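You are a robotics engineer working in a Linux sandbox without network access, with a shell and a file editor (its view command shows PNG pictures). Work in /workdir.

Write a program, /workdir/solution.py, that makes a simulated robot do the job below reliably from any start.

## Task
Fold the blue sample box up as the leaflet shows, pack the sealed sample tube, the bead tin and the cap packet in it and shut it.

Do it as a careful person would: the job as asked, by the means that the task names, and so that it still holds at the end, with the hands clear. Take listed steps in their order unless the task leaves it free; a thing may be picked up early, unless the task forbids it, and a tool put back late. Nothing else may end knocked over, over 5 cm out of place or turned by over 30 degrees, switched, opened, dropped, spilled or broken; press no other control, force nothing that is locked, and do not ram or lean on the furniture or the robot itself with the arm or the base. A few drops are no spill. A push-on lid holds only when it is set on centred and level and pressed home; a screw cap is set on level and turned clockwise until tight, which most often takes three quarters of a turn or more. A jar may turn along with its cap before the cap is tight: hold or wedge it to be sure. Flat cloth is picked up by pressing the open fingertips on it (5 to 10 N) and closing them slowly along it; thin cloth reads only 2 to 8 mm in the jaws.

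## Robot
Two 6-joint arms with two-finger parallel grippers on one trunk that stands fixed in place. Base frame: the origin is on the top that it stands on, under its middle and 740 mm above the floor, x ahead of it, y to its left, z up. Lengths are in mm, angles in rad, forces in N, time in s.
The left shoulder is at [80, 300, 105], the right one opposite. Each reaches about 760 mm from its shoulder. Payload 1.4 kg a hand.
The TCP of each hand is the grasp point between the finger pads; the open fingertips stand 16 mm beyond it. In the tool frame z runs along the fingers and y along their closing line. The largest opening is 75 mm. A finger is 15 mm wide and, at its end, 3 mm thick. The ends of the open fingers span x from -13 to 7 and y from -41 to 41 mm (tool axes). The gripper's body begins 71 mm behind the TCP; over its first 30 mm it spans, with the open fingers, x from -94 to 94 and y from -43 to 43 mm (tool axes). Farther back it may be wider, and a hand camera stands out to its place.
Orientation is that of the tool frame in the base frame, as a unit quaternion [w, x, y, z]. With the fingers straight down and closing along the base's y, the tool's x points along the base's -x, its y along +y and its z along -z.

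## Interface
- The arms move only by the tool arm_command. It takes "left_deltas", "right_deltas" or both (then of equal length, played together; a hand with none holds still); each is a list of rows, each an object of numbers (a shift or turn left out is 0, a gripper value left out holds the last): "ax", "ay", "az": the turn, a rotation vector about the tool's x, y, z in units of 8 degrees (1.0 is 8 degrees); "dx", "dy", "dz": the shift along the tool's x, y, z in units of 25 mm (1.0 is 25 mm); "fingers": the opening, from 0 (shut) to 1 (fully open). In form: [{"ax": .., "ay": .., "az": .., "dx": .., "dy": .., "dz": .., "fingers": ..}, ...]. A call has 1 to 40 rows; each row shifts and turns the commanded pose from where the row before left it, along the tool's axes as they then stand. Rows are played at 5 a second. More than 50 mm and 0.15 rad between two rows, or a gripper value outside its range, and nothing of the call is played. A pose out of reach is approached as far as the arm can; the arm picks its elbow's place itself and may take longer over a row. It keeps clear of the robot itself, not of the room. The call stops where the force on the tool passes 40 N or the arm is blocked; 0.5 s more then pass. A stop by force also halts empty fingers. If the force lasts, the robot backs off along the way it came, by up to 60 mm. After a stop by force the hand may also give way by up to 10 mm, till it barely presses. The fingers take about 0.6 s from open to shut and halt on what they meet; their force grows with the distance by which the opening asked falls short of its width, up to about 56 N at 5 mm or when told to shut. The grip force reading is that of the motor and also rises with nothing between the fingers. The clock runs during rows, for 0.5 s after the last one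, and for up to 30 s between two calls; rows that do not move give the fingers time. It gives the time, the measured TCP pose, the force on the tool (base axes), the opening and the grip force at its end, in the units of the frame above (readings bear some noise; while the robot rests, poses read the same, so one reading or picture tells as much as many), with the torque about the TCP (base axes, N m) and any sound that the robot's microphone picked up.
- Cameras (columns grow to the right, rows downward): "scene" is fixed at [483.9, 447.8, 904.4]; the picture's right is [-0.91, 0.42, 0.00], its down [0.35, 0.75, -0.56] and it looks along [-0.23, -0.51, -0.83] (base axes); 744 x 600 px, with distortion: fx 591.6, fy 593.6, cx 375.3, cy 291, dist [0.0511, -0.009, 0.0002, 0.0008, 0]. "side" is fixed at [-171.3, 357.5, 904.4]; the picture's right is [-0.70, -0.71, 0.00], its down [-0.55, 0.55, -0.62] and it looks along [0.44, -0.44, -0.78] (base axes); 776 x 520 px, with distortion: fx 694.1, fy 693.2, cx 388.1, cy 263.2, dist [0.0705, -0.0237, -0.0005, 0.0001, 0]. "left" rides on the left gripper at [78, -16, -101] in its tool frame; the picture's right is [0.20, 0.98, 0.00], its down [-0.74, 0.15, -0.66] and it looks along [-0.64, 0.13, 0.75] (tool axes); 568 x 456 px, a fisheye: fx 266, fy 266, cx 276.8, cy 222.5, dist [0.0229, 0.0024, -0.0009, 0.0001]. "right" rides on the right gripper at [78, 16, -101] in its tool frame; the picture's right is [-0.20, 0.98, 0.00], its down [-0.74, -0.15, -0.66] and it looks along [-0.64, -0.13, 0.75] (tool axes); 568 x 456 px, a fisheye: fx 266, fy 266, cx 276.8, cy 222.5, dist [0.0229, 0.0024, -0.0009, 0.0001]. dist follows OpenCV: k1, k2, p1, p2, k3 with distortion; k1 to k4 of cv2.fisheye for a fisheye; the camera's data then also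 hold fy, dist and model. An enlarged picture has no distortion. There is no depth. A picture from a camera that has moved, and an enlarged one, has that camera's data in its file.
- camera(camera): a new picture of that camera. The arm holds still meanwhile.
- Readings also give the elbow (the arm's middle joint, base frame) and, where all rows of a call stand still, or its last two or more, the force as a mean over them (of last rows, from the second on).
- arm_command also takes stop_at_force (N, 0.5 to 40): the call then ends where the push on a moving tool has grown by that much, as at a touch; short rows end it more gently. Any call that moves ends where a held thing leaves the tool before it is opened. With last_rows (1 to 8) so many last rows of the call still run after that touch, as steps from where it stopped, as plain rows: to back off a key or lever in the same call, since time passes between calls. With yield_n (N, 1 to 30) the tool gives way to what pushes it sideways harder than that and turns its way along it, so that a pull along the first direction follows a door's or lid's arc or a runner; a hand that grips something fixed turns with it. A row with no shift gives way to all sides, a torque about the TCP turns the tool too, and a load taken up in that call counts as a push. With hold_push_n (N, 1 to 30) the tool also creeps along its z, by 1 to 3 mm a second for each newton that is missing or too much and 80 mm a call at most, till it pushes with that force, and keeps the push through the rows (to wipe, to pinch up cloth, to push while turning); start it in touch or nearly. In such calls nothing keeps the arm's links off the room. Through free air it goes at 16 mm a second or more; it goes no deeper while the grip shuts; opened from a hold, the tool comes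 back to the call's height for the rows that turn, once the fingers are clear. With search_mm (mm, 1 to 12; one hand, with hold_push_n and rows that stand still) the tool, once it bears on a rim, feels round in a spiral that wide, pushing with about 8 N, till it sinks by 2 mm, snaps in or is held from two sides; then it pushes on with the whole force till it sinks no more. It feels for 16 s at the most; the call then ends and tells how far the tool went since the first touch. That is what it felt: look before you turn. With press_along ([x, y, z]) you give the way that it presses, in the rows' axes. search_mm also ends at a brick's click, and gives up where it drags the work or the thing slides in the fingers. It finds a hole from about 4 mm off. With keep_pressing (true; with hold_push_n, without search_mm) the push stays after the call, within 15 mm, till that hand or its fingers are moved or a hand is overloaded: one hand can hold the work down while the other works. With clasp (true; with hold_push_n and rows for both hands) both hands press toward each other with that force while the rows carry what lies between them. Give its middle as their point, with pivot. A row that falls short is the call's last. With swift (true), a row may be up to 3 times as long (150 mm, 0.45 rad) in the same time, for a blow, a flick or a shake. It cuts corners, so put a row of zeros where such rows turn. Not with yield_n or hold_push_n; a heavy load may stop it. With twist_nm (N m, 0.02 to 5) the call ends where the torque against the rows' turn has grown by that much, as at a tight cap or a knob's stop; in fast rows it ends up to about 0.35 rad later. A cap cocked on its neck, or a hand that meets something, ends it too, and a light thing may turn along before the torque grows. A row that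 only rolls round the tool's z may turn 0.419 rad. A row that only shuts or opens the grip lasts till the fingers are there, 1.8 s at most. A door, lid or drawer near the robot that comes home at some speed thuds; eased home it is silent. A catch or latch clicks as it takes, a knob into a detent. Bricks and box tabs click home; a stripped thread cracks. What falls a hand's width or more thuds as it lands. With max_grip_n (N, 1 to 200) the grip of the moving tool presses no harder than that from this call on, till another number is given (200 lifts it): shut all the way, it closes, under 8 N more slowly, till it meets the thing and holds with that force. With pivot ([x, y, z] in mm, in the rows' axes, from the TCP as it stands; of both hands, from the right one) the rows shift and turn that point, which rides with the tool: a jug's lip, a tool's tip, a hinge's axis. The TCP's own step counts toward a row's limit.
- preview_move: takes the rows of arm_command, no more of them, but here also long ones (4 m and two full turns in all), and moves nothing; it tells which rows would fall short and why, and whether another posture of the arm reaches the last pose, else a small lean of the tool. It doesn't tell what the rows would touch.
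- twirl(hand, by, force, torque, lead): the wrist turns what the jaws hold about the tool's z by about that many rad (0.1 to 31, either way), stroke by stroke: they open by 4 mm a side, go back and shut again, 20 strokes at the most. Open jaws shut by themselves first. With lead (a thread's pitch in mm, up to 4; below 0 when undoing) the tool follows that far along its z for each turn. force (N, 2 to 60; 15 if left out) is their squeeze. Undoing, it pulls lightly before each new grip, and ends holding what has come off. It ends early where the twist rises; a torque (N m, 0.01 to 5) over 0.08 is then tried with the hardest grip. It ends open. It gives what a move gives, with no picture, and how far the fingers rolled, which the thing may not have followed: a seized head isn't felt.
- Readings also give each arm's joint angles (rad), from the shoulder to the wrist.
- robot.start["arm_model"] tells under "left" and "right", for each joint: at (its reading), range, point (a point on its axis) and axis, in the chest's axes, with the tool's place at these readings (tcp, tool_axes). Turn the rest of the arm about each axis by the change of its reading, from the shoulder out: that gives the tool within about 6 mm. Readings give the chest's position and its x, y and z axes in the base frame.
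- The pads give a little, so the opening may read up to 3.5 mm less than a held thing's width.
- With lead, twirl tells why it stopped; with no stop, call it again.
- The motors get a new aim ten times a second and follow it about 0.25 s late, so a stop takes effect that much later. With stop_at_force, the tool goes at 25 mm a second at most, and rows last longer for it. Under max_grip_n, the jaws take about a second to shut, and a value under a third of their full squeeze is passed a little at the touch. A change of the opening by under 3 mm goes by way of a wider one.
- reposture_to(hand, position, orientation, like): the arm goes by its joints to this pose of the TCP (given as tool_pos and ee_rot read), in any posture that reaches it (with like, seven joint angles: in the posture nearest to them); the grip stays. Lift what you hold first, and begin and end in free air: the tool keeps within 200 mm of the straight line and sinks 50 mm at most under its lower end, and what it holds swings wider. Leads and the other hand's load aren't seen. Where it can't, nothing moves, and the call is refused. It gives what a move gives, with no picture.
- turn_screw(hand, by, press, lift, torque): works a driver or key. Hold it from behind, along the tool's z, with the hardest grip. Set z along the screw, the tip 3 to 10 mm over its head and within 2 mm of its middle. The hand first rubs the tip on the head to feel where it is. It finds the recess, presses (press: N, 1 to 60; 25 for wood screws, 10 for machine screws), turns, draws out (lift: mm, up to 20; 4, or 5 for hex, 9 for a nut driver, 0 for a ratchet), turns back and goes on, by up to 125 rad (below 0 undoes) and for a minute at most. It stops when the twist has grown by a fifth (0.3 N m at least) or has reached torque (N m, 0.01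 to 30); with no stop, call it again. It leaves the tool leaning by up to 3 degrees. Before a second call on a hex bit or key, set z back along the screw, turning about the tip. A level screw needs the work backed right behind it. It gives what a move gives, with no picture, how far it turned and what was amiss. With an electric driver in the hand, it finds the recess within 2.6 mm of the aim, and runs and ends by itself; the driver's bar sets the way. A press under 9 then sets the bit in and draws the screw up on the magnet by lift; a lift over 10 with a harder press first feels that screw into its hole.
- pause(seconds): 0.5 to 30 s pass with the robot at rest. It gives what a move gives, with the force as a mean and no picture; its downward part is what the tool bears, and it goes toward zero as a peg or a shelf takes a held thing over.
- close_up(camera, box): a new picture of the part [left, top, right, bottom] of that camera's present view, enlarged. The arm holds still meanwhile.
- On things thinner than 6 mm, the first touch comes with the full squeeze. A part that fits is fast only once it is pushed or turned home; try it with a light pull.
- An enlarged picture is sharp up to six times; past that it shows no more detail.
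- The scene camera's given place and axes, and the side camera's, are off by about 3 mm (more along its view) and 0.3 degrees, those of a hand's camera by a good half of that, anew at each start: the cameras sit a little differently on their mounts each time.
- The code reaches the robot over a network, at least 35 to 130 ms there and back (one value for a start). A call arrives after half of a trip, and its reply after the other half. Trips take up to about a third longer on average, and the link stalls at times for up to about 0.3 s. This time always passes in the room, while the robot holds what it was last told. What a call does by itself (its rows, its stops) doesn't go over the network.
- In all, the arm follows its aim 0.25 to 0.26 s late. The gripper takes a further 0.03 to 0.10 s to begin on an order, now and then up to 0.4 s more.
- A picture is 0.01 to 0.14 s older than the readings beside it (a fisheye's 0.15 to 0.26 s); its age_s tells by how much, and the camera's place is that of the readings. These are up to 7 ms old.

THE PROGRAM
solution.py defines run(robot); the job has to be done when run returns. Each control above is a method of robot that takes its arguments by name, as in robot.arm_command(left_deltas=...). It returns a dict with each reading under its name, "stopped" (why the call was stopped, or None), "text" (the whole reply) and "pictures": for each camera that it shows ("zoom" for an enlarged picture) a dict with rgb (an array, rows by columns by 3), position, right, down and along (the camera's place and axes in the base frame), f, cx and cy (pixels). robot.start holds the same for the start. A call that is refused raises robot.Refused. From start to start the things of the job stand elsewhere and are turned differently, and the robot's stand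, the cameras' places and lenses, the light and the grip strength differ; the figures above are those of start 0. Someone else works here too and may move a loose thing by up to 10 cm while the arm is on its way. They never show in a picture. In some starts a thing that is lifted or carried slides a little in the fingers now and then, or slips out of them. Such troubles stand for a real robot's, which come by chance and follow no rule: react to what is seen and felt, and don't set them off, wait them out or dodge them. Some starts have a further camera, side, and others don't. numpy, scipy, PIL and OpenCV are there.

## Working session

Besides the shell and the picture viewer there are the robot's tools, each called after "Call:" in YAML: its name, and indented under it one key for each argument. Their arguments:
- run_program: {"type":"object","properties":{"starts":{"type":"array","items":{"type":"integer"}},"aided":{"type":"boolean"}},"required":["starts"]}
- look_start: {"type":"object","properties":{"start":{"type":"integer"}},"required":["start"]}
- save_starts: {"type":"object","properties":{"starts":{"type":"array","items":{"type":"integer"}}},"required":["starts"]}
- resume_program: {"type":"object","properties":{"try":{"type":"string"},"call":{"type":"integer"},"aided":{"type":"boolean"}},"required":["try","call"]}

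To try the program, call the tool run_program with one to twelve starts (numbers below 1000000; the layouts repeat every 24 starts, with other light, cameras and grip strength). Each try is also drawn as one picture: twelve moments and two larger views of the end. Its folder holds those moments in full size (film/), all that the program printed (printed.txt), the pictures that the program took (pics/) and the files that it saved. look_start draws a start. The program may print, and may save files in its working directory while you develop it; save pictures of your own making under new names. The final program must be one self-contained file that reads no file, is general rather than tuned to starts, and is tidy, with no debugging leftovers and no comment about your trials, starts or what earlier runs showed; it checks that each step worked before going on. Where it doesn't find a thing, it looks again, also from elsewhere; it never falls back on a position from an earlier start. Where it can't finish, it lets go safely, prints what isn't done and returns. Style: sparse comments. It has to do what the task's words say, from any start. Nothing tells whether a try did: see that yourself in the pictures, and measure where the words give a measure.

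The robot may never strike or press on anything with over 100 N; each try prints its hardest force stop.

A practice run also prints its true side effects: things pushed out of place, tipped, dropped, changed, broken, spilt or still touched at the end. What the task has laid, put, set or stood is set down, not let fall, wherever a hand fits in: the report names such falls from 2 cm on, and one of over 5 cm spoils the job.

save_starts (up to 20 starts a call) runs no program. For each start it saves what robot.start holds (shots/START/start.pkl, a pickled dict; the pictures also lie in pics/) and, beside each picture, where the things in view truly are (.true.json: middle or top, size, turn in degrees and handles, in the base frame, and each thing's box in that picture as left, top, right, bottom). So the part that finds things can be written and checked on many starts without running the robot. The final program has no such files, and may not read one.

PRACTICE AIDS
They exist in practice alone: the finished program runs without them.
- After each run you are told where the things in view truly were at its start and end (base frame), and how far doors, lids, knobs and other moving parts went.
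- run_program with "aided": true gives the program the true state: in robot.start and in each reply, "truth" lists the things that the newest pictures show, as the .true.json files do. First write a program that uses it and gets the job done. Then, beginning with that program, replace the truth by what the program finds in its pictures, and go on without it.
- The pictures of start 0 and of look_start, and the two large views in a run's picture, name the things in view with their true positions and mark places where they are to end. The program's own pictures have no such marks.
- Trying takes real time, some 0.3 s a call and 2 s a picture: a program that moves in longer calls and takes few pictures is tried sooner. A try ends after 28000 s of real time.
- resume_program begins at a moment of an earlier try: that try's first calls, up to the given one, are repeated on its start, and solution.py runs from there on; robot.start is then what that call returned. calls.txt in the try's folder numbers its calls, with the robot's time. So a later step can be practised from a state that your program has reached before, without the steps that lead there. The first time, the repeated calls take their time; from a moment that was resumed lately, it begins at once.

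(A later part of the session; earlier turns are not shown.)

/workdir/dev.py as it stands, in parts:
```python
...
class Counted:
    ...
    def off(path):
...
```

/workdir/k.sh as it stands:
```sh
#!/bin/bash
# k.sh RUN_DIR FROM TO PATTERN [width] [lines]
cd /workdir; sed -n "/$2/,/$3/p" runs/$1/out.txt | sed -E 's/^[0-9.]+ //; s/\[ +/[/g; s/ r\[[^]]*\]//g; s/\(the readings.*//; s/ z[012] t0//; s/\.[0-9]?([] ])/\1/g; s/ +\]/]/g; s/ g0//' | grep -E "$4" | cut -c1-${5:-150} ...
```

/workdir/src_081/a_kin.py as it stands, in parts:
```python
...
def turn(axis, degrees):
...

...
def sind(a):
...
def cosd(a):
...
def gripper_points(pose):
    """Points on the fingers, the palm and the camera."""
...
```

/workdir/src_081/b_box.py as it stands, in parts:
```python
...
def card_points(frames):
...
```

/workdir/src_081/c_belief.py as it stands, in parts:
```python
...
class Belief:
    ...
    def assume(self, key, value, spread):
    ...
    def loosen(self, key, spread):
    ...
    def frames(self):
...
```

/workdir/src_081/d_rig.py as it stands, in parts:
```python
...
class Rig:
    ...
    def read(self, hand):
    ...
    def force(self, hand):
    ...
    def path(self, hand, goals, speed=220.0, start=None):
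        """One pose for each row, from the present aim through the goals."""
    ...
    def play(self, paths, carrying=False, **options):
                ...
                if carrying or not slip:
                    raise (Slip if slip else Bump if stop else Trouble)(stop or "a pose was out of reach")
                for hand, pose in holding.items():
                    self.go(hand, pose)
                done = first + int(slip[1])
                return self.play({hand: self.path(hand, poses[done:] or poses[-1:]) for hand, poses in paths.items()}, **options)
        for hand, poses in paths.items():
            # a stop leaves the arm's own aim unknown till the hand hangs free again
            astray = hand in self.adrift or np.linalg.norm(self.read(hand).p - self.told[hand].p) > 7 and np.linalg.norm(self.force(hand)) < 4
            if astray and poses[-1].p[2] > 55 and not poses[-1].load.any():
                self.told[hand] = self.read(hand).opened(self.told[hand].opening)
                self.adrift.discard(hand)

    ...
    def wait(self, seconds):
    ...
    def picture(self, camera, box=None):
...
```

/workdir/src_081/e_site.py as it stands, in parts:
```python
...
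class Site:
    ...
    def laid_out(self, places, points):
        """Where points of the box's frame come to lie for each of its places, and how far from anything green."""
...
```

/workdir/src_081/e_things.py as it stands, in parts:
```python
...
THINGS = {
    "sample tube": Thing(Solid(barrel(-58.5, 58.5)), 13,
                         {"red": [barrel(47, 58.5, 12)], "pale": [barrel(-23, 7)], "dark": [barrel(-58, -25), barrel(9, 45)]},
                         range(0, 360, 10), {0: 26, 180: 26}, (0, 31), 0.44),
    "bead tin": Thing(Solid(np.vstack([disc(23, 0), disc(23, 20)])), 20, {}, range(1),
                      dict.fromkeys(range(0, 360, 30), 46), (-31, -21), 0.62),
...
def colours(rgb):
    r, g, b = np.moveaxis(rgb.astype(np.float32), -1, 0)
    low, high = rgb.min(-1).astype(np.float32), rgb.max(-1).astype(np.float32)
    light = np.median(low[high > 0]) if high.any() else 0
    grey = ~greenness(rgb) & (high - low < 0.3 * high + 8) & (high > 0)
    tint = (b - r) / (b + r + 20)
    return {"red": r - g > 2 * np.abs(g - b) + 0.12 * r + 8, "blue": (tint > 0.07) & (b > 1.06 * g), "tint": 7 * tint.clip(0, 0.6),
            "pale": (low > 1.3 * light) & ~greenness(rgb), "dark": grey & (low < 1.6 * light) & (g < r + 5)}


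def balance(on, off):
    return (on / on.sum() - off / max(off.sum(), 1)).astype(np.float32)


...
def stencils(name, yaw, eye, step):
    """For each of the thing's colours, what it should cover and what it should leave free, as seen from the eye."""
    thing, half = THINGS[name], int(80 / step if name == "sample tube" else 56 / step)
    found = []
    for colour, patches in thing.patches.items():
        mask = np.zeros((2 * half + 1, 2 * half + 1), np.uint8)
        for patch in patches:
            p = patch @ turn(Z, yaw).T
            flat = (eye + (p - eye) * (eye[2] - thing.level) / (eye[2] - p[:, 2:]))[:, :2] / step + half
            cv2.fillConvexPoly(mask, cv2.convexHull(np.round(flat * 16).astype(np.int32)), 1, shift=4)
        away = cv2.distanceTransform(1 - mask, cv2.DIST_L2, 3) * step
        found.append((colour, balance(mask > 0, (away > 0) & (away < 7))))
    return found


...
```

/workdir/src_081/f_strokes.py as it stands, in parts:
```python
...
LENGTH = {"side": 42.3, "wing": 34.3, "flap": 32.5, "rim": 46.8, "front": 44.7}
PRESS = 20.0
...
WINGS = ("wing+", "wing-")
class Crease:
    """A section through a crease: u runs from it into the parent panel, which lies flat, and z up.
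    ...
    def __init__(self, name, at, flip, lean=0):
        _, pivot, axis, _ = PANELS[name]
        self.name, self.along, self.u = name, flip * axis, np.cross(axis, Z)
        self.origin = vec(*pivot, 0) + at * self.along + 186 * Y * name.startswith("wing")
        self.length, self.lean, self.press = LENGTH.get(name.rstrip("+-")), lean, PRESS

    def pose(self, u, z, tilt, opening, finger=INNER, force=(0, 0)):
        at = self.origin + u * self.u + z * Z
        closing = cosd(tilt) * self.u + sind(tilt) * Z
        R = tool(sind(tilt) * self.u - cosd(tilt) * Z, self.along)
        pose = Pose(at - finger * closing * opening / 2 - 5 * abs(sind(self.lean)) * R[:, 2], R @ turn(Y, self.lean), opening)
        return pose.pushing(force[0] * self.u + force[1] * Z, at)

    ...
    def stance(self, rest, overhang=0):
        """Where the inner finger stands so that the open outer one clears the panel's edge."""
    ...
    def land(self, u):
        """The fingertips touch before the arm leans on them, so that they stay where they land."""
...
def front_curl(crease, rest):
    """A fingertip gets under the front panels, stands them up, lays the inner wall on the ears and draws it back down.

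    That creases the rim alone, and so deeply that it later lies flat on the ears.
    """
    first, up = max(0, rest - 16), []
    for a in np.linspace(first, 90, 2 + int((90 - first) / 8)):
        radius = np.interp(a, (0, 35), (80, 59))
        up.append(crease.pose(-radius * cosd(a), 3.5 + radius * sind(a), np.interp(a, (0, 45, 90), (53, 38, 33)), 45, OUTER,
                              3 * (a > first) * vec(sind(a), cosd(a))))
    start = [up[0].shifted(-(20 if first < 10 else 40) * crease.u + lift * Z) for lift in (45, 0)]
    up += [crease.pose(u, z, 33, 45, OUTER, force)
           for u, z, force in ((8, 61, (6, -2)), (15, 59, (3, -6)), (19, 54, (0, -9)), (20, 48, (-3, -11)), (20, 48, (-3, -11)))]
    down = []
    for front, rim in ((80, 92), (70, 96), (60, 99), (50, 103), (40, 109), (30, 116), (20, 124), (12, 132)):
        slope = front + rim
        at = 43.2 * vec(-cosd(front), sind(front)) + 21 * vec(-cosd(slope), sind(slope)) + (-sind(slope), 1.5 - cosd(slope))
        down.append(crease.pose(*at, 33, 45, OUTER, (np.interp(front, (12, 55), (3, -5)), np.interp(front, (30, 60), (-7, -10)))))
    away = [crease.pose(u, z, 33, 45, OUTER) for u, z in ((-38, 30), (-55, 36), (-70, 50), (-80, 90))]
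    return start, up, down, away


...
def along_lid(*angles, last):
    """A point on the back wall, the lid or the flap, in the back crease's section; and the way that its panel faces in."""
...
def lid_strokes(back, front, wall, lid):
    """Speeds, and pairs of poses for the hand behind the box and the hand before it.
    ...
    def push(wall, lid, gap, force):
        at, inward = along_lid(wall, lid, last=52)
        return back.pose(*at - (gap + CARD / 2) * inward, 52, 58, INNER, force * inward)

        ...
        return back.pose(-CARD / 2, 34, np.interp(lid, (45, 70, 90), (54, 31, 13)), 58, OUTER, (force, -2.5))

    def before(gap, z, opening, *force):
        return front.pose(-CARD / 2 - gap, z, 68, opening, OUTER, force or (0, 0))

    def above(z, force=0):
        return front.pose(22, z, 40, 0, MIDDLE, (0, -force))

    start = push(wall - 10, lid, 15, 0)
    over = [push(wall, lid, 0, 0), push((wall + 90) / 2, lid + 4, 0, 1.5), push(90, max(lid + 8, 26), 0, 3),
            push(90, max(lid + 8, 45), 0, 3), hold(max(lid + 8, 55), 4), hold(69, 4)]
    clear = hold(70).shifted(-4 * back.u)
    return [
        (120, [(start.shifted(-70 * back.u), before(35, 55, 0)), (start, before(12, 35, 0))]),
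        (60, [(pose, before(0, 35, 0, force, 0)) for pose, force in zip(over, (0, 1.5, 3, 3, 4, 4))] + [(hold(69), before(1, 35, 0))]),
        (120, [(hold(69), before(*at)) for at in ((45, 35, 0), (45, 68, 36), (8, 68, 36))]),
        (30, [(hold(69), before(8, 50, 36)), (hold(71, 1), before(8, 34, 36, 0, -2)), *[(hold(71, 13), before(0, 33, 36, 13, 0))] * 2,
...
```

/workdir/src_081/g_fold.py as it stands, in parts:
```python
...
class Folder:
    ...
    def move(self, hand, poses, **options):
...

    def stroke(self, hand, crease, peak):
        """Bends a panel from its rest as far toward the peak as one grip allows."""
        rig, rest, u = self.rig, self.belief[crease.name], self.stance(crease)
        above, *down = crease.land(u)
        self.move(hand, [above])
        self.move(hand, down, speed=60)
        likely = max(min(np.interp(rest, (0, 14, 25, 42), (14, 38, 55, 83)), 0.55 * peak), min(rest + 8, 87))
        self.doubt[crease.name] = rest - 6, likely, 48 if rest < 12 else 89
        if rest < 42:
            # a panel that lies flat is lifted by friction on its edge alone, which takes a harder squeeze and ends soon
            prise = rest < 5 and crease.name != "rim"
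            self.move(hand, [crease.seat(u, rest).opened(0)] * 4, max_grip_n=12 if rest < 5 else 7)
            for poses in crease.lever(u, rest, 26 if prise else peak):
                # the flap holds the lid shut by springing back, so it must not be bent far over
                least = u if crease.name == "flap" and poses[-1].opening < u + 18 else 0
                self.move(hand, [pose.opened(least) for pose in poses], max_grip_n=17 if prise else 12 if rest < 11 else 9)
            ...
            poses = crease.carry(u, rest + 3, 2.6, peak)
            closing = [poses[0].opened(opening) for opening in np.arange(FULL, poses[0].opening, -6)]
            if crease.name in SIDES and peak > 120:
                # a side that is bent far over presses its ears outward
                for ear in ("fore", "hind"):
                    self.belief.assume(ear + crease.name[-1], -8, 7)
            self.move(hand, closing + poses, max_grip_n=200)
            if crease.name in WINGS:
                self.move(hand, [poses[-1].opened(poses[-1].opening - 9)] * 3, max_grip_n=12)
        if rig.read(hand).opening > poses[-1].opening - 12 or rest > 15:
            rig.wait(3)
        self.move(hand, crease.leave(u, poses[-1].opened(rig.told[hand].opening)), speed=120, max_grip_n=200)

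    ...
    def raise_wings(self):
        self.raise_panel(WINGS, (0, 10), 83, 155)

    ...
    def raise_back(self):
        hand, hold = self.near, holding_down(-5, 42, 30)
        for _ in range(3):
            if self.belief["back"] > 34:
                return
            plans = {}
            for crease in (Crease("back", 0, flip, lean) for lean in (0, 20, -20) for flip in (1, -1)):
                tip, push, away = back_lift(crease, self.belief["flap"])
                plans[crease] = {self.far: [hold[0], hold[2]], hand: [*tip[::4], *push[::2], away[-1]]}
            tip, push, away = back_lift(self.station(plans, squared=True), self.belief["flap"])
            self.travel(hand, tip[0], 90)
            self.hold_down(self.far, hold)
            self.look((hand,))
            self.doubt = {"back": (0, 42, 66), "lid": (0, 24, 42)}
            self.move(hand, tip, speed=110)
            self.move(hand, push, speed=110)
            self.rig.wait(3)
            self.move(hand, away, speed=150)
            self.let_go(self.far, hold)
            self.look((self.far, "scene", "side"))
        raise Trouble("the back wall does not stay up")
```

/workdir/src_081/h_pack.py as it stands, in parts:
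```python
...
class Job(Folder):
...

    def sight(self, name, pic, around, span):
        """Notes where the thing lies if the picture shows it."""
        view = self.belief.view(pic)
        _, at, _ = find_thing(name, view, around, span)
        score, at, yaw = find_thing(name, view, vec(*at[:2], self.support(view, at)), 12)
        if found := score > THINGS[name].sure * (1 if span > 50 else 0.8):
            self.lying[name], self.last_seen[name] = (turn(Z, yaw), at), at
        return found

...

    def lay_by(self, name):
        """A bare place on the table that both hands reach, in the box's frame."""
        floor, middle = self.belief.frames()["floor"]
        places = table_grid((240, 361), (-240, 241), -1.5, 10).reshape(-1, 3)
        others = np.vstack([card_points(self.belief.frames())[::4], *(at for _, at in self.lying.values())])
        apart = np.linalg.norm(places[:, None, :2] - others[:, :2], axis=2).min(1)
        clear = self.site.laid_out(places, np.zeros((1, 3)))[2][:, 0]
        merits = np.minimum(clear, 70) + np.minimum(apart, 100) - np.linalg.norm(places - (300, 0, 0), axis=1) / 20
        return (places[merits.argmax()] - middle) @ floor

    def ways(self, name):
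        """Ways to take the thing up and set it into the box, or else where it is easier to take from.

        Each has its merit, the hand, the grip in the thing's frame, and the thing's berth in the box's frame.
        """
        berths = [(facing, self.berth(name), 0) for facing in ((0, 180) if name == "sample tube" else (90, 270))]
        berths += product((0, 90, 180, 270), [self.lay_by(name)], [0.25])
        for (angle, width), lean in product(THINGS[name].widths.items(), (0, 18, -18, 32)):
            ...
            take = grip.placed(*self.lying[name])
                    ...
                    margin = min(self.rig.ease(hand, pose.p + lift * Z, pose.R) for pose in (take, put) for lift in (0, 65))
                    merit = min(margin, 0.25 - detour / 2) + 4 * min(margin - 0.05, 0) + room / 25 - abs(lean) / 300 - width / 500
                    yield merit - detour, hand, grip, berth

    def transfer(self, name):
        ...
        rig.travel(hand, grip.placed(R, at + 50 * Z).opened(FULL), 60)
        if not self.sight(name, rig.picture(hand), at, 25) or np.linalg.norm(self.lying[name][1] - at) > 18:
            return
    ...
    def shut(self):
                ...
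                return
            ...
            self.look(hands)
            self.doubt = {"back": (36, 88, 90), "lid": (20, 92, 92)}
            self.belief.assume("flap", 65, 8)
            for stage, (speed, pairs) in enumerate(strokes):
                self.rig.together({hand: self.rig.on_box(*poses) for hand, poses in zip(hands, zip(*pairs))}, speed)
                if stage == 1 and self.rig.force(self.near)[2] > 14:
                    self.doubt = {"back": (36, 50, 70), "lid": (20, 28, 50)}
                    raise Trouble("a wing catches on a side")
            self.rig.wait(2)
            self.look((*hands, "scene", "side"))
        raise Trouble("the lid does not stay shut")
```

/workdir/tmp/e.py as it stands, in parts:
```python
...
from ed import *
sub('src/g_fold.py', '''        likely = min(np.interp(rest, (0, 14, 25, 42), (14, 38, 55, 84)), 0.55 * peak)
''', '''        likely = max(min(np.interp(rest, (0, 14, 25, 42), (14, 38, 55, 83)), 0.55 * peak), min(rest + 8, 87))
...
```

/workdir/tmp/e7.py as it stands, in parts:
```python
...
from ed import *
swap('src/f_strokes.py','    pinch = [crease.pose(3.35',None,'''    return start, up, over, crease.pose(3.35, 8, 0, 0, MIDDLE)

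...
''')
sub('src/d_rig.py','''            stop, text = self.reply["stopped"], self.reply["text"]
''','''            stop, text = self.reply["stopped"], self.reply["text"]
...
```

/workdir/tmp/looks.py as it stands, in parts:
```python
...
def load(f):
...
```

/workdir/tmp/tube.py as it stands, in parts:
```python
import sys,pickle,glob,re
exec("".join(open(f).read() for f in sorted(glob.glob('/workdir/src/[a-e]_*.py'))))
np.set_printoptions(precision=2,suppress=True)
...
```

View /workdir/tmp/v.png

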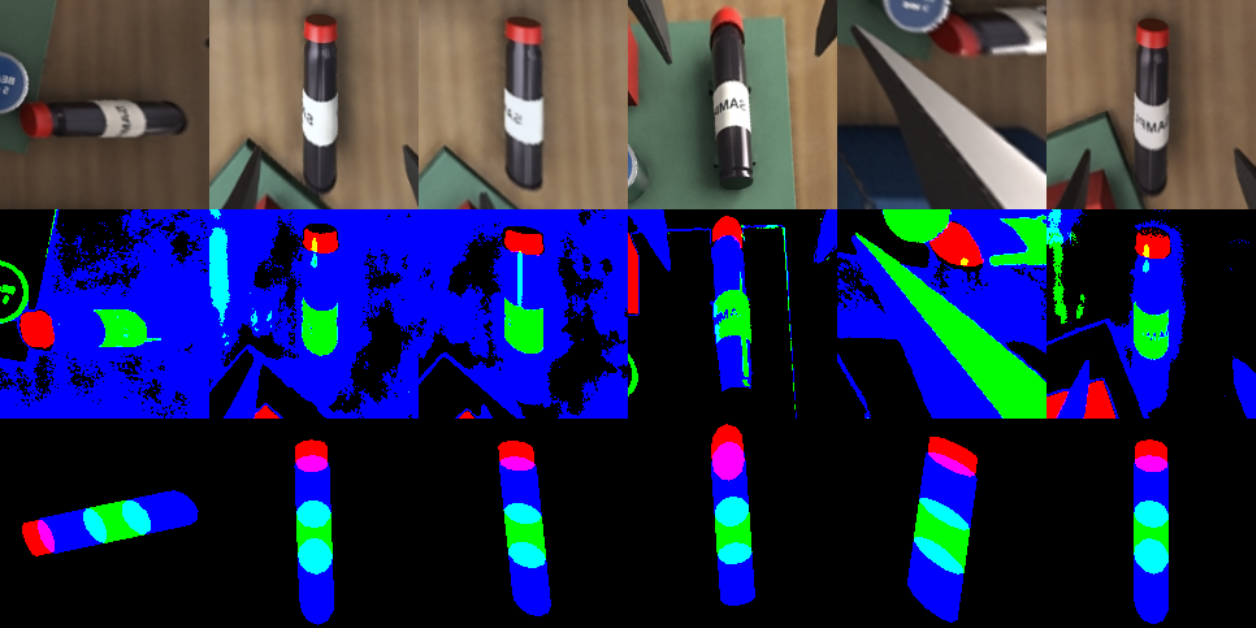

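```bash
cd /workdir && cat ed.py; cat > tmp/e1.py <<'E'
import sys; sys.path.insert(0,'/workdir')
def sub(f,a,b):
    p='/workdir/src/'+f; s=open(p).read(); assert s.count(a)==1,(f,a,s.count(a)); open(p,'w').write(s.replace(a,b))
sub('e_things.py','"dark": grey & (low < 1.6 * light) & (g < r + 5)}','"dark": grey & (low < 1.6 * light) & (g < r + 5) & (b > 0.88 * r - 2)}')
sub('e_things.py','''    found = []
    for colour, patches in thing.patches.items():
        mask = np.zeros((2 * half + 1, 2 * half + 1), np.uint8)
        for patch in patches:
            p = patch @ turn(Z, yaw).T
            flat = (eye + (p - eye) * (eye[2] - thing.level) / (eye[2] - p[:, 2:]))[:, :2] / step + half
            cv2.fillConvexPoly(mask, cv2.convexHull(np.round(flat * 16).astype(np.int32)), 1, shift=4)
        away = cv2.distanceTransform(1 - mask, cv2.DIST_L2, 3) * step
        found.append((colour, balance(mask > 0, (away > 0) & (away < 7))))
    return found
''','''    patches = [(k, patch @ turn(Z, yaw).T) for k, group in enumerate(thing.patches.values(), 1) for patch in group]
    canvas = np.zeros((2 * half + 1, 2 * half + 1), np.uint8)
    for k, p in sorted(patches, key=lambda patch: -np.linalg.norm(patch[1].mean(0) - eye)):
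        flat = (eye + (p - eye) * (eye[2] - thing.level) / (eye[2] - p[:, 2:]))[:, :2] / step + half
        cv2.fillConvexPoly(canvas, cv2.convexHull(np.round(flat * 16).astype(np.int32)), k, shift=4)
    aways = [cv2.distanceTransform(np.uint8(canvas != k + 1), cv2.DIST_L2, 3) * step for k in range(len(thing.patches))]
    return [(colour, balance(away == 0, (away > 0) & (away < 7))) for colour, away in zip(thing.patches, aways)]
''')
sub('e_things.py','return (on / on.sum() - off / max(off.sum(), 1))','return (on / max(on.sum(), 1) - off / max(off.sum(), 1))')
E
python3 tmp/e1.py; python3 tmp/tube.py
```

```text
def sub(f,a,b,n=1):
    f='/workdir/'+f; s=open(f).read(); assert a in s,(f,a); open(f,'w').write(s.replace(a,b) if n==0 else s.replace(a,b,n))
def swap(f,first,nxt,new):
    """replace from marker `first` up to marker `nxt` (None = end of file)"""
    f='/workdir/'+f; s=open(f).read(); a=s.index(first); b=s.index(nxt,a+1) if nxt else len(s); open(f,'w').write(s[:a]+new+s[b:])
108 [(0.54, '73444'), (0.59, '60411'), (0.6, '51428'), (0.63, '75698'), (0.63, '75726'), (0.64, '67389'), (0.64, '70558'), (0.64, '75755'), (0.65, '53475'), (0.65, '73451'), (0.65, '87430'), (0.66, '48415'), (0.66, '72475'), (0.67, '58347'), (0.67, '77542'), (0.67, '89454'), (0.68, '75683'), (0.68, '76548'), (0.68, '77517'), (0.68, '80503'), (0.68, '92455'), (0.68, '92471')] 0.76
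19 [(0.0, '75741'), (0.0, '76516'), (0.08, '73462'), (0.09, '74399'), (0.11, '74384'), (0.17, '74379'), (0.17, '74394'), (0.24, '73454'), (0.25, '73464'), (0.65, '59553')]
```

```bash
cd /workdir && ./k.sh 081_start75 "===== raise_wings" "SAVED raise_wings" "stroke|scan|station|wait" 150 200 | sed -n '66,92p'; for d in runs/081_*; do echo -n "$(basename $d): "; sed -n '/===== curl_front/,/SAVED roll_front/p' $d/out.txt | grep -E "scan|heard|press_rim|=====" | sed -E 's/ [-0-9]+\.\.[0-9]+ -> ([-0-9]+) true ([-0-9na]+)/\1(\2)/g; s/ +scan //; s/.*(roll_over|press_rim|hold_down|wait):?([0-9]*).*heard.*/CLICK@\1\2/; s/===== //' | tr '\n' ';'; echo; done
```

```text
#452 stroke:1526 |l [-77 190 5] d[-8 4 -1] F[0 2 18] o49 g6 wing-=61  
#453 wait  
#454 stroke:1542 |l [-76 187 57] d[0 1 2] F[-1 0 -1] o75 box 310 164 0 wing-=32  
   scan wing- 23..89 -> 33 true 32
#457 stroke:1515 |l [-76 186 15] d[0 0 2] F[0 -1 0] o75  
#458 stroke:1516 |l [-85 190 -0] d[-8 4 -2] F[1 0 10] o75  
#459 stroke:1522 |l [-81 190 -1] d[-9 4 -2] F[1 -1 14] o59 g7 box 308 165 0  
#460 stroke:1526 |l [-77 189 2] d[-7 3 -2] F[1 0 13] o45 g4 wing-=62  
#461 wait box 309 165 0 wing-=94  
#462 stroke:1542 |l [-78 186 57] d[-1 0 2] F[0 0 0] o75 box 316 159 -2 wing-=46  
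   scan wing- 27..89 -> 48 true 46
#465 stroke:1515 |l [-77 187 15] d[0 1 2] F[0 0 0] o75  
#466 stroke:1516 |l [-85 189 -0] d[-8 3 -1] F[1 -1 9] o75  
#467 stroke:1537 |l [-55 192 9] d[-6 6 2] F[-1 2 21] o23 g18 box 327 154 -8 wing-=59  
#468 stroke:1539 |l [-55 192 9] d[-6 6 2] F[0 1 21] o23 g13  
#469 wait box 328 154 -8  
#470 stroke:1542 |l [-77 187 58] d[0 1 3] F[0 0 0] o75 box 332 152 -8 wing-=45  
   scan wing- 40..89 -> 44 true 45
station ['wing-', 0, 1] 0.1s [331 143  -8] margin 0.07 crowd 6
#475 stroke:1515 |l [-78 189 19] d[-1 3 7] F[0 0 1] o75  
#476 stroke:1516 |l [-89 184 0] d[-12 -1 -1] F[1 0 14] o75  
#477 stroke:1537 |l [-61 184 10] d[-12 -1 4] F[-1 -1 20] o23 g16 box 345 144 -12 wing-=56  
#478 stroke:1539 |l [-61 184 10] d[-12 -1 4] F[-2 -1 18] o22 g16 box 346 144 -12  
#479 wait  
#480 stroke:1542 |l [-76 188 58] d[0 2 3] F[1 -1 1] o75 box 352 144 -12 wing-=46  
   scan wing- 39..89 -> 46 true 46
station ['wing-', 0, -1] 28.3s [311 155    0] margin 0.13 crowd 0
081_start72: curl_front;rim11(8);front33(30) rim55(54);front33(30) rim55(55);roll_front;CLICK@roll_over1659;
081_start73: curl_front;rim13(6);front18(14) rim76(72);roll_front;CLICK@roll_over1659;
081_start74: curl_front;rim10(5);front0(0) rim10(5);front21(17) rim58(52);roll_front;front89(89) inner36(100);CLICK@hold_down1556;
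081_start75: curl_front;rim11(9);front0(0) rim10(9);front36(33) rim55(54);front33(30) rim55(55);roll_front;front89(90) inner42(101);CLICK@hold_down1556;
081_start76: curl_front;rim10(10);front0(0) rim10(10);front30(31) rim58(54);front30(29) rim58(56);roll_front;front89(89) inner36(100);CLICK@hold_down1556;
081_start77: curl_front;rim13(7);front30(31) rim61(50);front27(29) rim67(53);roll_front;front89(90) inner33(103);CLICK@hold_down1556;
081_start78: curl_front;rim14(5);front0(0) rim13(5);front0(0) rim13(5);front18(14) rim70(65);roll_front;CLICK@roll_over1659;
081_start80: curl_front;rim3(4);rim4(4);rim5(5);rim5(5);rim8(7);front30(31) rim58(54);front18(16) rim61(57);roll_front;CLICK@roll_over1659;
081_start81: curl_front;rim14(8);front0(0) rim13(8);front0(0) rim13(8);front18(19) rim67(52);roll_front;front89(90) inner48(103);CLICK@hold_down1556;
081_start87: curl_front;rim6(6);rim11(11);front12(14) rim82(76);roll_front;CLICK@roll_over1659;
081_start89: curl_front;rim10(6);front18(16) rim61(54);roll_front;CLICK@roll_over1659;
081_start92: curl_front;rim9(10);front24(16) rim46(54);front24(28) rim70(54);roll_front;front89(90) inner27(102);CLICK@hold_down1556;
```

```bash
cd /workdir && cat > tmp/land.py <<'E'
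import re,glob,numpy as np
rows=[]
def v(s): return np.array(list(map(float,s.replace('-',' -').split())))
for f in sorted(glob.glob('runs/08[01]_*/out.txt')):
    L=open(f).read().split('\n'); step=''
    for i,l in enumerate(L):
        if l.startswith('====='): step=l[6:]
        m=re.search(r' stroke:(\d+) \|. \[([^]]*)\] d\[([^]]*)\] r\[[^]]*\] F\[([^]]*)\]',l)
        if m and i+3<len(L) and ' stroke:' in L[i+1] and 'seen' in L[i-1]+L[i-2] and ' stroke:' not in L[i-1]:
            m2=re.search(r' stroke:(\d+) \|. \[([^]]*)\] d\[([^]]*)\] r\[[^]]*\] F\[([^]]*)\]',L[i+1])
            bump='limit at' in L[i+2]+L[i+3]
            sc=next((re.search(r'scan \S+ (-?\d+)\.\.\d+ -> \S+ true (-?\d+)',x) for x in L[i:i+16] if 'scan' in x),None)
            gain=int(sc[2])-int(sc[1])-6 if sc else np.nan
            rows.append((step,v(m2[4])[2],np.linalg.norm((v(m2[2])-v(m[2]))[:2]),bump,gain,v(m[3])[2]))
for step in ('raise_sides','raise_wings','raise_flap'):
    a=np.array([r[1:] for r in rows if r[0]==step],float); print(step,len(a))
    for lo,hi in ((0,12),(12,15),(15,18),(18,21),(21,24),(24,40)):
        b=a[(a[:,0]>=lo)&(a[:,0]<hi)]
        if len(b): print('  F %d-%d n=%d slide %.1f bump %.2f poor %.2f dz %.1f'%(lo,hi,len(b),b[:,1].mean(),b[:,2].mean(),((b[:,3]<3)&(b[:,2]==0)).mean(),b[:,4].mean()))
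E
python3 tmp/land.py; ./k.sh 081_start72 "===== curl_front" "SAVED curl_front" "draw_along|curl_front:1631" 150 18
```

```text
raise_sides 225
  F 0-12 n=6 slide 9.1 bump 0.00 poor 0.83 dz 27.7
  F 12-15 n=7 slide 2.6 bump 0.00 poor 0.29 dz 1.2
  F 15-18 n=30 slide 2.2 bump 0.00 poor 0.07 dz 1.4
  F 18-21 n=47 slide 2.2 bump 0.02 poor 0.06 dz 1.4
  F 21-24 n=65 slide 2.4 bump 0.08 poor 0.00 dz 0.8
  F 24-40 n=69 slide 2.4 bump 0.13 poor 0.00 dz 0.4
raise_wings 279
  F 0-12 n=35 slide 5.0 bump 0.00 poor 0.43 dz 2.9
  F 12-15 n=30 slide 4.0 bump 0.03 poor 0.27 dz 3.1
  F 15-18 n=49 slide 2.5 bump 0.04 poor 0.08 dz 1.8
  F 18-21 n=81 slide 3.1 bump 0.14 poor 0.02 dz 0.9
  F 21-24 n=57 slide 2.6 bump 0.23 poor 0.11 dz 0.3
  F 24-40 n=27 slide 1.7 bump 0.19 poor 0.22 dz -0.5
raise_flap 92
  F 12-15 n=9 slide 2.2 bump 0.00 poor 0.00 dz 3.3
  F 15-18 n=29 slide 1.9 bump 0.00 poor 0.07 dz 2.5
  F 18-21 n=23 slide 2.1 bump 0.00 poor 0.09 dz 1.9
  F 21-24 n=20 slide 2.1 bump 0.10 poor 0.05 dz 0.6
  F 24-40 n=11 slide 1.7 bump 0.09 poor 0.00 dz 0.4
#185 curl_front:1631 |l [-17 -34 62] d[2 -4 1] F[-1 -4 27] o44 inner=10 rim=56 front=96 fore-=119 side-=76 side+=78 fore+=131  
#186 draw_along:1608 |l [-19 -39 63] d[0 5 3] F[-1 2 20] o43 rim=60 fore+=121  
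#187 draw_along:1608 |l [-20 -44 63] d[-0 8 4] F[-1 3 21] o43 rim=73 front=88 fore-=114 side-=81 side+=81 fore+=114  
#188 draw_along:1608 |l [-19 -44 63] d[0 7 3] F[-2 1 20] o43 rim=76 front=86 fore-=111 fore+=112  
#189 draw_along:1608 |l [-19 -53 58] d[0 -1 -0] F[0 2 19] o43 inner=8 rim=98 front=74 fore-=89 side-=91 fore+=94 side+=90  
#190 draw_along:1608 |l [-19 -62 58] d[0 3 5] F[-1 -2 20] o44 rim=102 front=62 fore+=88  
#191 draw_along:1608 |l [-18 -93 27] d[1 -23 -20] F[-1 -4 2] o45 g1 inner=6 rim=80 front=2 fore-=73 fore+=82 side-=82 side+=84  
#192 draw_along:1608 |l [-17 -83 21] d[2 -7 -14] F[0 -1 0] o45 g1 rim=55 front=22 fore-=75  
#207 curl_front:1631 |l [-19 -34 58] d[0 -3 -2] F[0 -3 22] o44 inner=15 rim=94 front=73 fore-=97 side-=90 side+=90 fore+=89  
#208 draw_along:1608 |l [-21 -38 59] d[-1 6 -0] F[-1 5 16] o43 fore-=96  
#209 draw_along:1608 |l [-21 -41 60] d[-1 10 0] F[0 8 12] o43 front=71 fore-=88  
#210 draw_along:1608 |l [-21 -46 59] d[-1 5 -0] F[-2 9 15] o43 inner=12 rim=97 front=66  
#211 draw_along:1608 |l [-19 -82 36] d[0 -22 -20] F[-1 -1 3] o44 inner=9 fore-=75 front=-0 rim=108 fore+=83 side-=84 side+=85  
#212 draw_along:1608 |l [-17 -81 23] d[2 -5 -12] F[0 -1 0] o45 g1 rim=56 front=24 inner=5 fore-=73 side-=82 side+=84  
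```

```bash
cd /workdir && for d in runs/080_*; do echo -n "$(basename $d): "; sed -n '/===== curl_front/,/SAVED roll_front/p' $d/out.txt | grep -E "scan|heard|press_rim|=====" | sed -E 's/ [-0-9]+\.\.[0-9]+ -> ([-0-9]+) true ([-0-9na]+)/\1(\2)/g; s/ +scan //; s/.*(roll_front|press_rim|hold_down|wait):([0-9]*).*heard.*/CLICK@\1\2/; s/===== //' | head -8 | tr '\n' ';'; echo; done; grep -h "curl_front:1[0-9]* |" runs/080_start{55,58,59,67}/out.txt runs/081_start{74,75,76,72}/out.txt | grep -E " 2[0-9]\.[0-9]?\] d" | cut -c1-120 | head -24
```

```text
080_start48: curl_front;rim13(5);front39(36) rim55(51);roll_front;CLICK@roll_front1642;
080_start51: curl_front;rim12(9);front21(14) rim67(72);roll_front;CLICK@roll_front1642;
080_start53: curl_front;rim8(3);front18(15) rim76(75);roll_front;CLICK@roll_front1642;
080_start54: curl_front;rim13(8);front36(36) rim52(44);roll_front;front89(90) inner45(107);front89(90) inner45(106);front89(90) inner45(105);front89(90) inner48(105);
080_start55: curl_front;rim11(5);front15(14) rim79(70);roll_front;CLICK@roll_front1642;
080_start58: curl_front;rim11(10);front18(15) rim70(70);roll_front;CLICK@roll_front1642;
080_start59: curl_front;rim13(9);front36(36) rim64(56);roll_front;front53(52) inner51(62);front50(52) inner51(61);front89(90) inner33(104);CLICK@roll_front1642;
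080_start60: curl_front;rim14(7);front0(0) rim16(7);front36(36) rim61(50);roll_front;front89(90) inner36(102);CLICK@roll_front1638;
080_start65: curl_front;rim11(4);front36(36) rim67(56);roll_front;front89(89) inner60(99);CLICK@roll_front1636;front89(89) inner51(96);front89(89) inner48(95);
080_start67: curl_front;rim12(8);front36(36) rim61(56);roll_front;CLICK@roll_front1642;
080_start69: curl_front;rim12(10);front36(36) rim58(56);roll_front;front89(90) inner36(108);CLICK@roll_front1642;
080_start70: curl_front;rim4(4);rim5(5);rim4(4);rim8(5);rim3(4);rim6(4);rim7(6);
287.5 #162 curl_front:1610 |l [ -19.8 -156.4 21.7] d[ 0.2 -1. 0.2] r[-0.1 0. 0.1] F[-2 -1 0] o45.4 g0  
288.8 #163 curl_front:1611 |l [ -19.5 -137.7 21.4] d[ 0.5 -2.2 -0.1] r[ 0.1 -0.2 0.1] F[0 0 1] o45.4 g0  
295.1 #165 curl_front:1613 |l [-19. -81.7 27.6] d[ 1. -5.7 -8.3] r[-1.7 -0.2 0.3] F[-2 -3 7] o45.4 g0 inner=14 front=-0 
317.9 #180 curl_front:1610 |l [ 10.7 -154.3 23.7] d[1.7 1.2 2.2] r[ 0. 0. -0.1] F[0 0 0] o45.0 g0  
325.4 #183 curl_front:1613 |l [ 10.5 -81.7 29.7] d[ 1.5 -5.7 -6.2] r[-1.8 -0.5 -0. ] F[-1 -4 5] o45.0 g2 inner=8 front=2
355.0 #205 curl_front:1611 |l [ 9.5 -134.3 24.3] d[0.5 1.1 2.9] r[ 0.6 0.3 -0.5] F[0 0 0] o45.2 g0  
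299.7 #173 curl_front:1610 |l [ 8.1 -156.5 20.9] d[-0.9 -1. -0.6] r[ 0. 0. -0.1] F[ 0 -2 2] o45.1 g0  
300.9 #174 curl_front:1611 |l [ 8.8 -136. 21.3] d[-0.2 -0.5 -0.2] r[ 0.1 -0. -0.1] F[1 0 0] o45.1 g0  
290.1 #164 curl_front:1629 |l [ -20.6 -155. 22.8] d[-0.6 0.4 1.4] r[0.1 0.1 0. ] F[-1 -1 2] o45.0 g0  
291.5 #165 curl_front:1630 |l [ -21.9 -142.2 23.2] d[0. 0. 0.] r[0. 0. 0.] F[ 0 -1 0] o45.1 g0 box 323 -135 180 z2 t0  [
327.9 #180 curl_front:1629 |l [ -20.3 -155. 24.5] d[-0.3 0.4 3. ] r[ 0.3 -0.2 -0. ] F[0 0 0] o45.1 g0  
329.1 #181 curl_front:1630 |l [ -20.7 -136.9 23.6] d[-0.7 -1.4 2.2] r[-0. -0.4 0. ] F[-1 0 0] o45.1 g0  
455.7 #275 curl_front:1629 |r [ -11.3 -157.1 23.5] d[-2.3 -1.6 2. ] r[0.7 0.1 0.4] F[-1 -3 4] o44.6 g0  
456.8 #276 curl_front:1630 |r [ -10.7 -150.8 24.3] d[0. 0. 0.] r[0. 0. 0.] F[ 0 -1 1] o44.9 g0 box 323 146 0 z2 t0  ['st
493.2 #291 curl_front:1629 |r [ -8.1 -154.4 23.8] d[0.9 1.1 2.4] r[ 0.4 -0.1 0.1] F[ 0 -1 1] o45.3 g0  
379.4 #218 curl_front:1629 |r [ -10.8 -154.9 21.5] d[-1.8 0.6 -0. ] r[ 0.7 -0. 0.6] F[ 0 -2 3] o44.9 g0  
415.5 #234 curl_front:1629 |r [ -9.2 -154.5 23.9] d[-0.2 1. 2.4] r[ 0.4 -0.2 0. ] F[0 0 0] o44.9 g0  
416.8 #235 curl_front:1630 |r [ -9.8 -136.1 23.2] d[-0.8 -0.6 1.7] r[0.4 0. 0. ] F[-2 0 -1] o44.9 g1  
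313.1 #183 curl_front:1629 |l [ -18.4 -157.1 22.3] d[ 1.6 -1.6 0.8] r[-0.1 -0.2 -0.1] F[-1 -1 1] o44.9 g0  
314.3 #184 curl_front:1630 |l [ -19.3 -136.6 22.1] d[ 0.7 -1.1 0.6] r[ 0.2 -0.1 0.1] F[ 1 -1 1] o45.1 g0  
```

```bash
cd /workdir && cat > tmp/e2.py <<'E'
def sub(f,a,b):
    p='/workdir/src/'+f; s=open(p).read(); assert s.count(a)==1,(f,a,s.count(a)); open(p,'w').write(s.replace(a,b))
sub('d_rig.py','''            astray = hand in self.adrift or np.linalg.norm(self.read(hand).p - self.told[hand].p) > 7 and np.linalg.norm(self.force(hand)) < 4
            if astray and poses[-1].p[2] > 55 and not poses[-1].load.any():
''','''            astray = np.linalg.norm(self.read(hand).p - self.told[hand].p) > 4.5 and np.linalg.norm(self.force(hand)) < 4
            if (astray or hand in self.adrift) and poses[-1].p[2] > 52 and not poses[-1].load.any():
''')
sub('f_strokes.py','''        self.length, self.lean, self.press = LENGTH.get(name.rstrip("+-")), lean, PRESS
''','''        self.length, self.lean = LENGTH.get(name.rstrip("+-")), lean
        self.press, self.sink = PRESS, 0.0
''')
sub('f_strokes.py','at = self.origin + u * self.u + z * Z','at = self.origin + u * self.u + (z - self.sink * (z < 20)) * Z')
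sub('f_strokes.py','up.append(crease.pose(-radius * cosd(a), 3.5 + radius * sind(a),','up.append(crease.pose(-radius * cosd(a), max(3.5 + radius * sind(a), 5.2),')
sub('f_strokes.py','''along_lid(wall, lid, last=52)''','''along_lid(wall, lid, last=np.interp(wall + lid, (45, 80), (72, 52)))''')
sub('f_strokes.py','''start = push(wall - 10, lid, 15, 0)''','''start = push(max(wall - 5, 40 - lid), lid, 17, 0)''')
sub('g_fold.py','''    def stroke(self, hand, crease, peak):
        """Bends a panel from its rest as far toward the peak as one grip allows."""
        rig, rest, u = self.rig, self.belief[crease.name], self.stance(crease)
        above, *down = crease.land(u)
        self.move(hand, [above])
        self.move(hand, down, speed=60)
''','''    def land(self, hand, crease, u):
        """Sets the fingertips down across the crease, again and higher or lower if they press amiss."""
        for _ in range(3):
            above, *down = crease.land(u)
            self.move(hand, [above])
            self.move(hand, down, speed=60)
            if abs(lack := crease.press - 1 - self.rig.force(hand)[2]) < 4.5:
                return
            crease.sink = np.clip(crease.sink + np.clip(lack / 2.8, -2.5, 3.5), -4, 7)

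    def stroke(self, hand, crease, peak):
        """Bends a panel from its rest as far toward the peak as one grip allows."""
        rig, rest, u = self.rig, self.belief[crease.name], self.stance(crease)
        self.land(hand, crease, u)
''')
sub('g_fold.py','48 if rest < 12 else 89','48 if rest < 12 else 100 if crease.name in WINGS else 89')
sub('g_fold.py','poses[-1].opening - 9)] * 3','poses[-1].opening - 7)] * 3')
sub('g_fold.py','(0, 10), 83, 155','(0, 10), 85.5, 155')
sub('g_fold.py','"lid": (0, 24, 42)}','"lid": (0, 3, 42)}')
sub('h_pack.py','''        if found := score > THINGS[name].sure * (1 if span > 50 else 0.8):
''','''        expected = np.linalg.norm((at - around)[:2]) < 8 and name not in self.lying and lenient
        if found := score > THINGS[name].sure * (0.3 if expected else 1 if span > 50 else 0.8):
'''.replace(' and name not in self.lying and lenient','').replace('expected = ','expected = seen_there and '))
sub('h_pack.py','''    def sight(self, name, pic, around, span):
        """Notes where the thing lies if the picture shows it."""''','''    def sight(self, name, pic, around, span, seen_there=False):
        """Notes where the thing lies if the picture shows it; where it has just been seen, a match dulled by glare will do."""''')
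sub('h_pack.py','rig.picture(hand), at, 25) or','rig.picture(hand), at, 25, True) or')
sub('h_pack.py','''    def lay_by(self, name):''','''    def lay_by(self, name, facing):''')
sub('h_pack.py','''        others = np.vstack([card_points(self.belief.frames())[::4], *(at for _, at in self.lying.values())])
        apart = np.linalg.norm(places[:, None, :2] - others[:, :2], axis=2).min(1)
        clear = self.site.laid_out(places, np.zeros((1, 3)))[2][:, 0]
        merits = np.minimum(clear, 70) + np.minimum(apart, 100) - np.linalg.norm(places - (300, 0, 0), axis=1) / 20
''','''        outline = THINGS[name].body.corners @ (floor @ turn(Z, facing)).T
        x, y, clear = self.site.laid_out(places * (1, 1, 0), outline)
        others = np.vstack([card_points(self.belief.frames())[::4], *(at for _, at in self.lying.values())])
        apart = np.hypot(x[..., None] - others[:, 0], y[..., None] - others[:, 1]).min((1, 2))
        merits = 3 * np.minimum(clear.min(1), 20) + np.minimum(apart, 60) - np.linalg.norm(places - (300, 0, 0), axis=1) / 20
''')
sub('h_pack.py','''berths += product((0, 90, 180, 270), [self.lay_by(name)], [0.25])''','''berths += [(facing, self.lay_by(name, facing), 0.3) for facing in (0, 90, 180, 270)]''')
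sub('h_pack.py','min(margin, 0.25 - detour / 2)','min(margin, 0.25 - detour / 3)')
sub('h_pack.py','''            self.doubt = {"back": (36, 88, 90), "lid": (20, 92, 92)}
            self.belief.assume("flap", 65, 8)
            for stage, (speed, pairs) in enumerate(strokes):
''','''            self.belief.loosen("flap", 6)
            for stage, (speed, pairs) in enumerate(strokes):
                self.doubt = {"back": (30, 44, 90), "lid": (0, 30, 70)} if stage < 3 else {"back": (36, 88, 90), "lid": (20, 92, 92)}
''')
sub('h_pack.py','''                    self.doubt = {"back": (36, 50, 70), "lid": (20, 28, 50)}
''','')
sub('h_pack.py','''            self.rig.wait(2)
''','''            self.belief.assume("flap", 65, 8)
            self.rig.wait(2)
''')
E
python3 tmp/e2.py && ./build.sh exp/f1.py && python3 tmp/ways.py | cut -c1-150 | tail -12; cat > tmp/lb.py <<'E'
exec(open('/workdir/tmp/ways.py').read().split("    s=d[5:]")[0]+'''
    print(d[5:],place,[ (job.lay_by("sample tube",f)@job.belief.frames()["floor"][0].T+job.belief.frames()["floor"][1])[:2] for f in (0,90)])
for lid in (0,3,24):
  for wall in (35,42,48):
    b,f=Crease("back",0,1,20),Crease("front",0,1,20)
    st=lid_strokes(b,f,wall,lid)
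    print(wall,lid,[round(gripper_points(p[0])[:,2].min()) for p in st[0][1]+st[1][1][:3]], st[0][1][1][0].p)
''')
E
python3 tmp/lb.py
```

```text
081_start72 [ 309. -138.  180.] | ube -0.13/-0.00 l l18 t0.05 p0.09 w1 | tin 0.24/-0.04 l l18 t0.27 p0.19 w8 | ket 0.31/-0.03 l l18 t0.50 p0.27 w13 
081_start73 [310. 140.   0.] | ube -0.06/-0.00 r l18 t0.09 p0.09 w1 | tin 0.29/-0.05 l l18 t0.35 p0.56 w8 | ket 0.22/-0.03 l l18 t0.16 p0.51 w13 
081_start74 [ 312. -142.  179.] | ube -0.17/-0.00 l l18 t0.04 p0.08 w1 | tin 0.14/-0.04 l l18 t0.30 p0.11 w8 | ket 0.31/-0.03 l l18 t0.37 p0.28 w13 
081_start75 [312.  94.  -0.] | ube 0.20/-0.00 l l18 t0.11 p0.58 w31 | tin -0.16/-0.19 r l0 t-0.01 p-0.01 w10 | ket -0.44/-0.30 r l18 t-0.03 p0.38 w2 
081_start76 [298. 102.  -0.] | ube 0.19/-0.00 l l18 t0.10 p0.50 w31 | tin -0.17/-0.29 r l0 t0.01 p-0.01 w10 | ket 0.17/-0.03 r l18 t0.33 p0.39 w2 
081_start77 [ 338. -170.  166.] | ube -0.27/-0.01 r l18 t-0.03 p0.49 w31 | tin 0.17/-0.04 r l18 t0.12 p0.53 w8 | ket 0.29/-0.03 r l18 t0.23 p0.58 w13 
081_start78 [ 313. -106.  180.] | ube -0.02/-0.00 l l18 t0.09 p0.12 w1 | tin 0.22/-0.04 l l18 t0.18 p0.34 w8 | ket 0.31/-0.03 l l18 t0.28 p0.32 w13 
081_start80 [ 334. -174.  165.] | ube 0.27/-0.00 r l0 t0.20 p0.36 w42 | tin 0.20/-0.10 r l18 t0.17 p0.54 w8 | ket 0.01/-0.05 l l18 t0.09 p0.03 w13 
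081_start81 [ 300. -109. -180.] | ube -0.07/-0.00 l l18 t0.10 p0.09 w1 | tin 0.15/-0.04 l l18 t0.11 p0.37 w8 | ket 0.25/-0.03 l l18 t0.19 p0.29 w13 
081_start87 [ 338. -175. -195.] | ube 0.34/-0.00 r l18 t0.27 p0.48 w31 | tin 0.12/-0.04 r l18 t0.07 p0.53 w8 | ket 0.16/-0.06 r l18 t0.10 p0.58 w13 
081_start89 [ 326. -118. -180.] | ube 0.29/-0.00 r l18 t0.20 p0.55 w31 | tin 0.11/-0.07 l l18 t0.07 p0.26 w8 | ket 0.21/-0.03 l l18 t0.15 p0.33 w13 
081_start92 [ 338. -169. -194.] | ube 0.34/-0.00 r l18 t0.36 p0.50 w31 | tin 0.20/-0.04 r l18 t0.15 p0.53 w8 | ket 0.18/-0.11 r l18 t0.12 p0.58 w13 
080_start48 [ 310. -153.  180.] [array([300.,   0.]), array([310., -90.])]
080_start51 [297. 105.  -2.] [array([330., -40.]), array([300., -80.])]
080_start53 [ 322. -153.  180.] [array([300., -10.]), array([310., -90.])]
080_start55 [312. -99. 180.] [array([360.,  30.]), array([330.,  90.])]
080_start58 [ 293. -106.  181.] [array([300.,  40.]), array([290., -40.])]
080_start59 [ 321. -153.  180.] [array([300.,   0.]), array([310., -90.])]
080_start60 [ 311. -198. -180.] [array([260., -50.]), array([240., 170.])]
080_start67 [ 308. -114.  181.] [array([300.,  30.]), array([310., -50.])]
080_start69 [ 300. -100.  181.] [array([300.,  40.]), array([300., -40.])]
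080_start70 [ 339. -158.  166.] [array([300., 220.]), array([340., -90.])]
081_start72 [ 309. -138.  180.] [array([300.,  10.]), array([310., -70.])]
081_start73 [310. 140.   0.] [array([ 330., -230.]), array([360., -50.])]
081_start74 [ 312. -142.  179.] [array([300.,   0.]), array([310., -80.])]
081_start75 [312.  94.  -0.] [array([330., -50.]), array([310., -90.])]
081_start76 [298. 102.  -0.] [array([350., -40.]), array([330., -90.])]
081_start77 [ 338. -170.  166.] [array([310., -20.]), array([ 360., -110.])]
081_start78 [ 313. -106.  180.] [array([300.,  40.]), array([300.,  80.])]
081_start80 [ 334. -174.  165.] [array([360., 130.]), array([330.,  20.])]
081_start81 [ 300. -109. -180.] [array([300.,  30.]), array([360.,  80.])]
081_start87 [ 338. -175. -195.] [array([300., -20.]), array([350.,  20.])]
081_start89 [ 326. -118. -180.] [array([270.,  20.]), array([360.,  70.])]
081_start92 [ 338. -169. -194.] [array([330., 150.]), array([360., 190.])]
35 0 [14, 14, 19, 47, 45] [  0. 188.  39.]
42 0 [14, 14, 30, 47, 45] [  0. 188.  39.]
48 0 [19, 19, 37, 48, 45] [  0. 185.  45.]
35 3 [12, 12, 22, 46, 45] [  0. 190.  38.]
42 3 [12, 12, 33, 47, 45] [  0. 190.  38.]
48 3 [22, 22, 39, 47, 45] [  0. 183.  48.]
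35 24 [19, 19, 33, 44, 42] [  0. 180.  44.]
42 24 [26, 26, 37, 46, 42] [  0. 169.  52.]
48 24 [31, 31, 40, 46, 42] [  0. 160.  57.]
```

```bash
cd /workdir && grep -n -A10 "^def card_points" src/*.py; cat > tmp/e3.py <<'E'
def sub(f,a,b):
    p='/workdir/src/'+f; s=open(p).read(); assert s.count(a)==1,(f,a,s.count(a)); open(p,'w').write(s.replace(a,b))
sub('h_pack.py','''        outline = THINGS[name].body.corners @ (floor @ turn(Z, facing)).T
''','''        outline = np.vstack([share * THINGS[name].body.corners for share in (1, 0.5, 0.1)]) @ (floor @ turn(Z, facing)).T
''')
sub('h_pack.py','''        apart = np.hypot(x[..., None] - others[:, 0], y[..., None] - others[:, 1]).min((1, 2))
''','''        apart = cKDTree(others[:, :2]).query(np.stack([x, y], -1))[0].min(1)
''')
sub('h_pack.py','card_points(self.belief.frames())[::4], *','card_points(self.belief.frames()), *')
E
python3 tmp/e3.py; head -30 src/a_kin.py
```

```text
src/b_box.py:88:def card_points(frames):
src/b_box.py-89-    R, t = (np.array(column)[EDGE_PANEL] for column in zip(*(frames[n] for n in NAMES)))
src/b_box.py-90-    return np.einsum("nij,nj->ni", R, EDGE_POINT) + t
src/b_box.py-91-
src/b_box.py-92-
src/b_box.py-93-# ---------------------------------------------------------------- cameras
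src/b_box.py-94-
src/b_box.py-95-def project(pic, eye, axes, points):
src/b_box.py-96-    x, y, z = np.moveaxis((points - eye) @ axes, -1, 0)
src/b_box.py-97-    if pic.get("model") == "fisheye":
src/b_box.py-98-        r = np.hypot(x, y) + 1e-9
"""Folds the blue sample box, packs the tube, the tin and the packet, and shuts it."""
import re
from contextlib import suppress
from itertools import product
from typing import NamedTuple

import cv2
import numpy as np
from scipy.ndimage import map_coordinates
from scipy.spatial import ConvexHull
from scipy.spatial.transform import Rotation

X, Y, Z = np.eye(3)
DOWN = np.diag([-1.0, 1.0, -1.0])


class Trouble(Exception):
    """A step that could not be done."""


class Bump(Trouble):
    """A move was stopped by the force on the hand."""


class Slip(Trouble):
    """What was carried has left the fingers."""


def vec(*v):
    return np.array(v, float)
```

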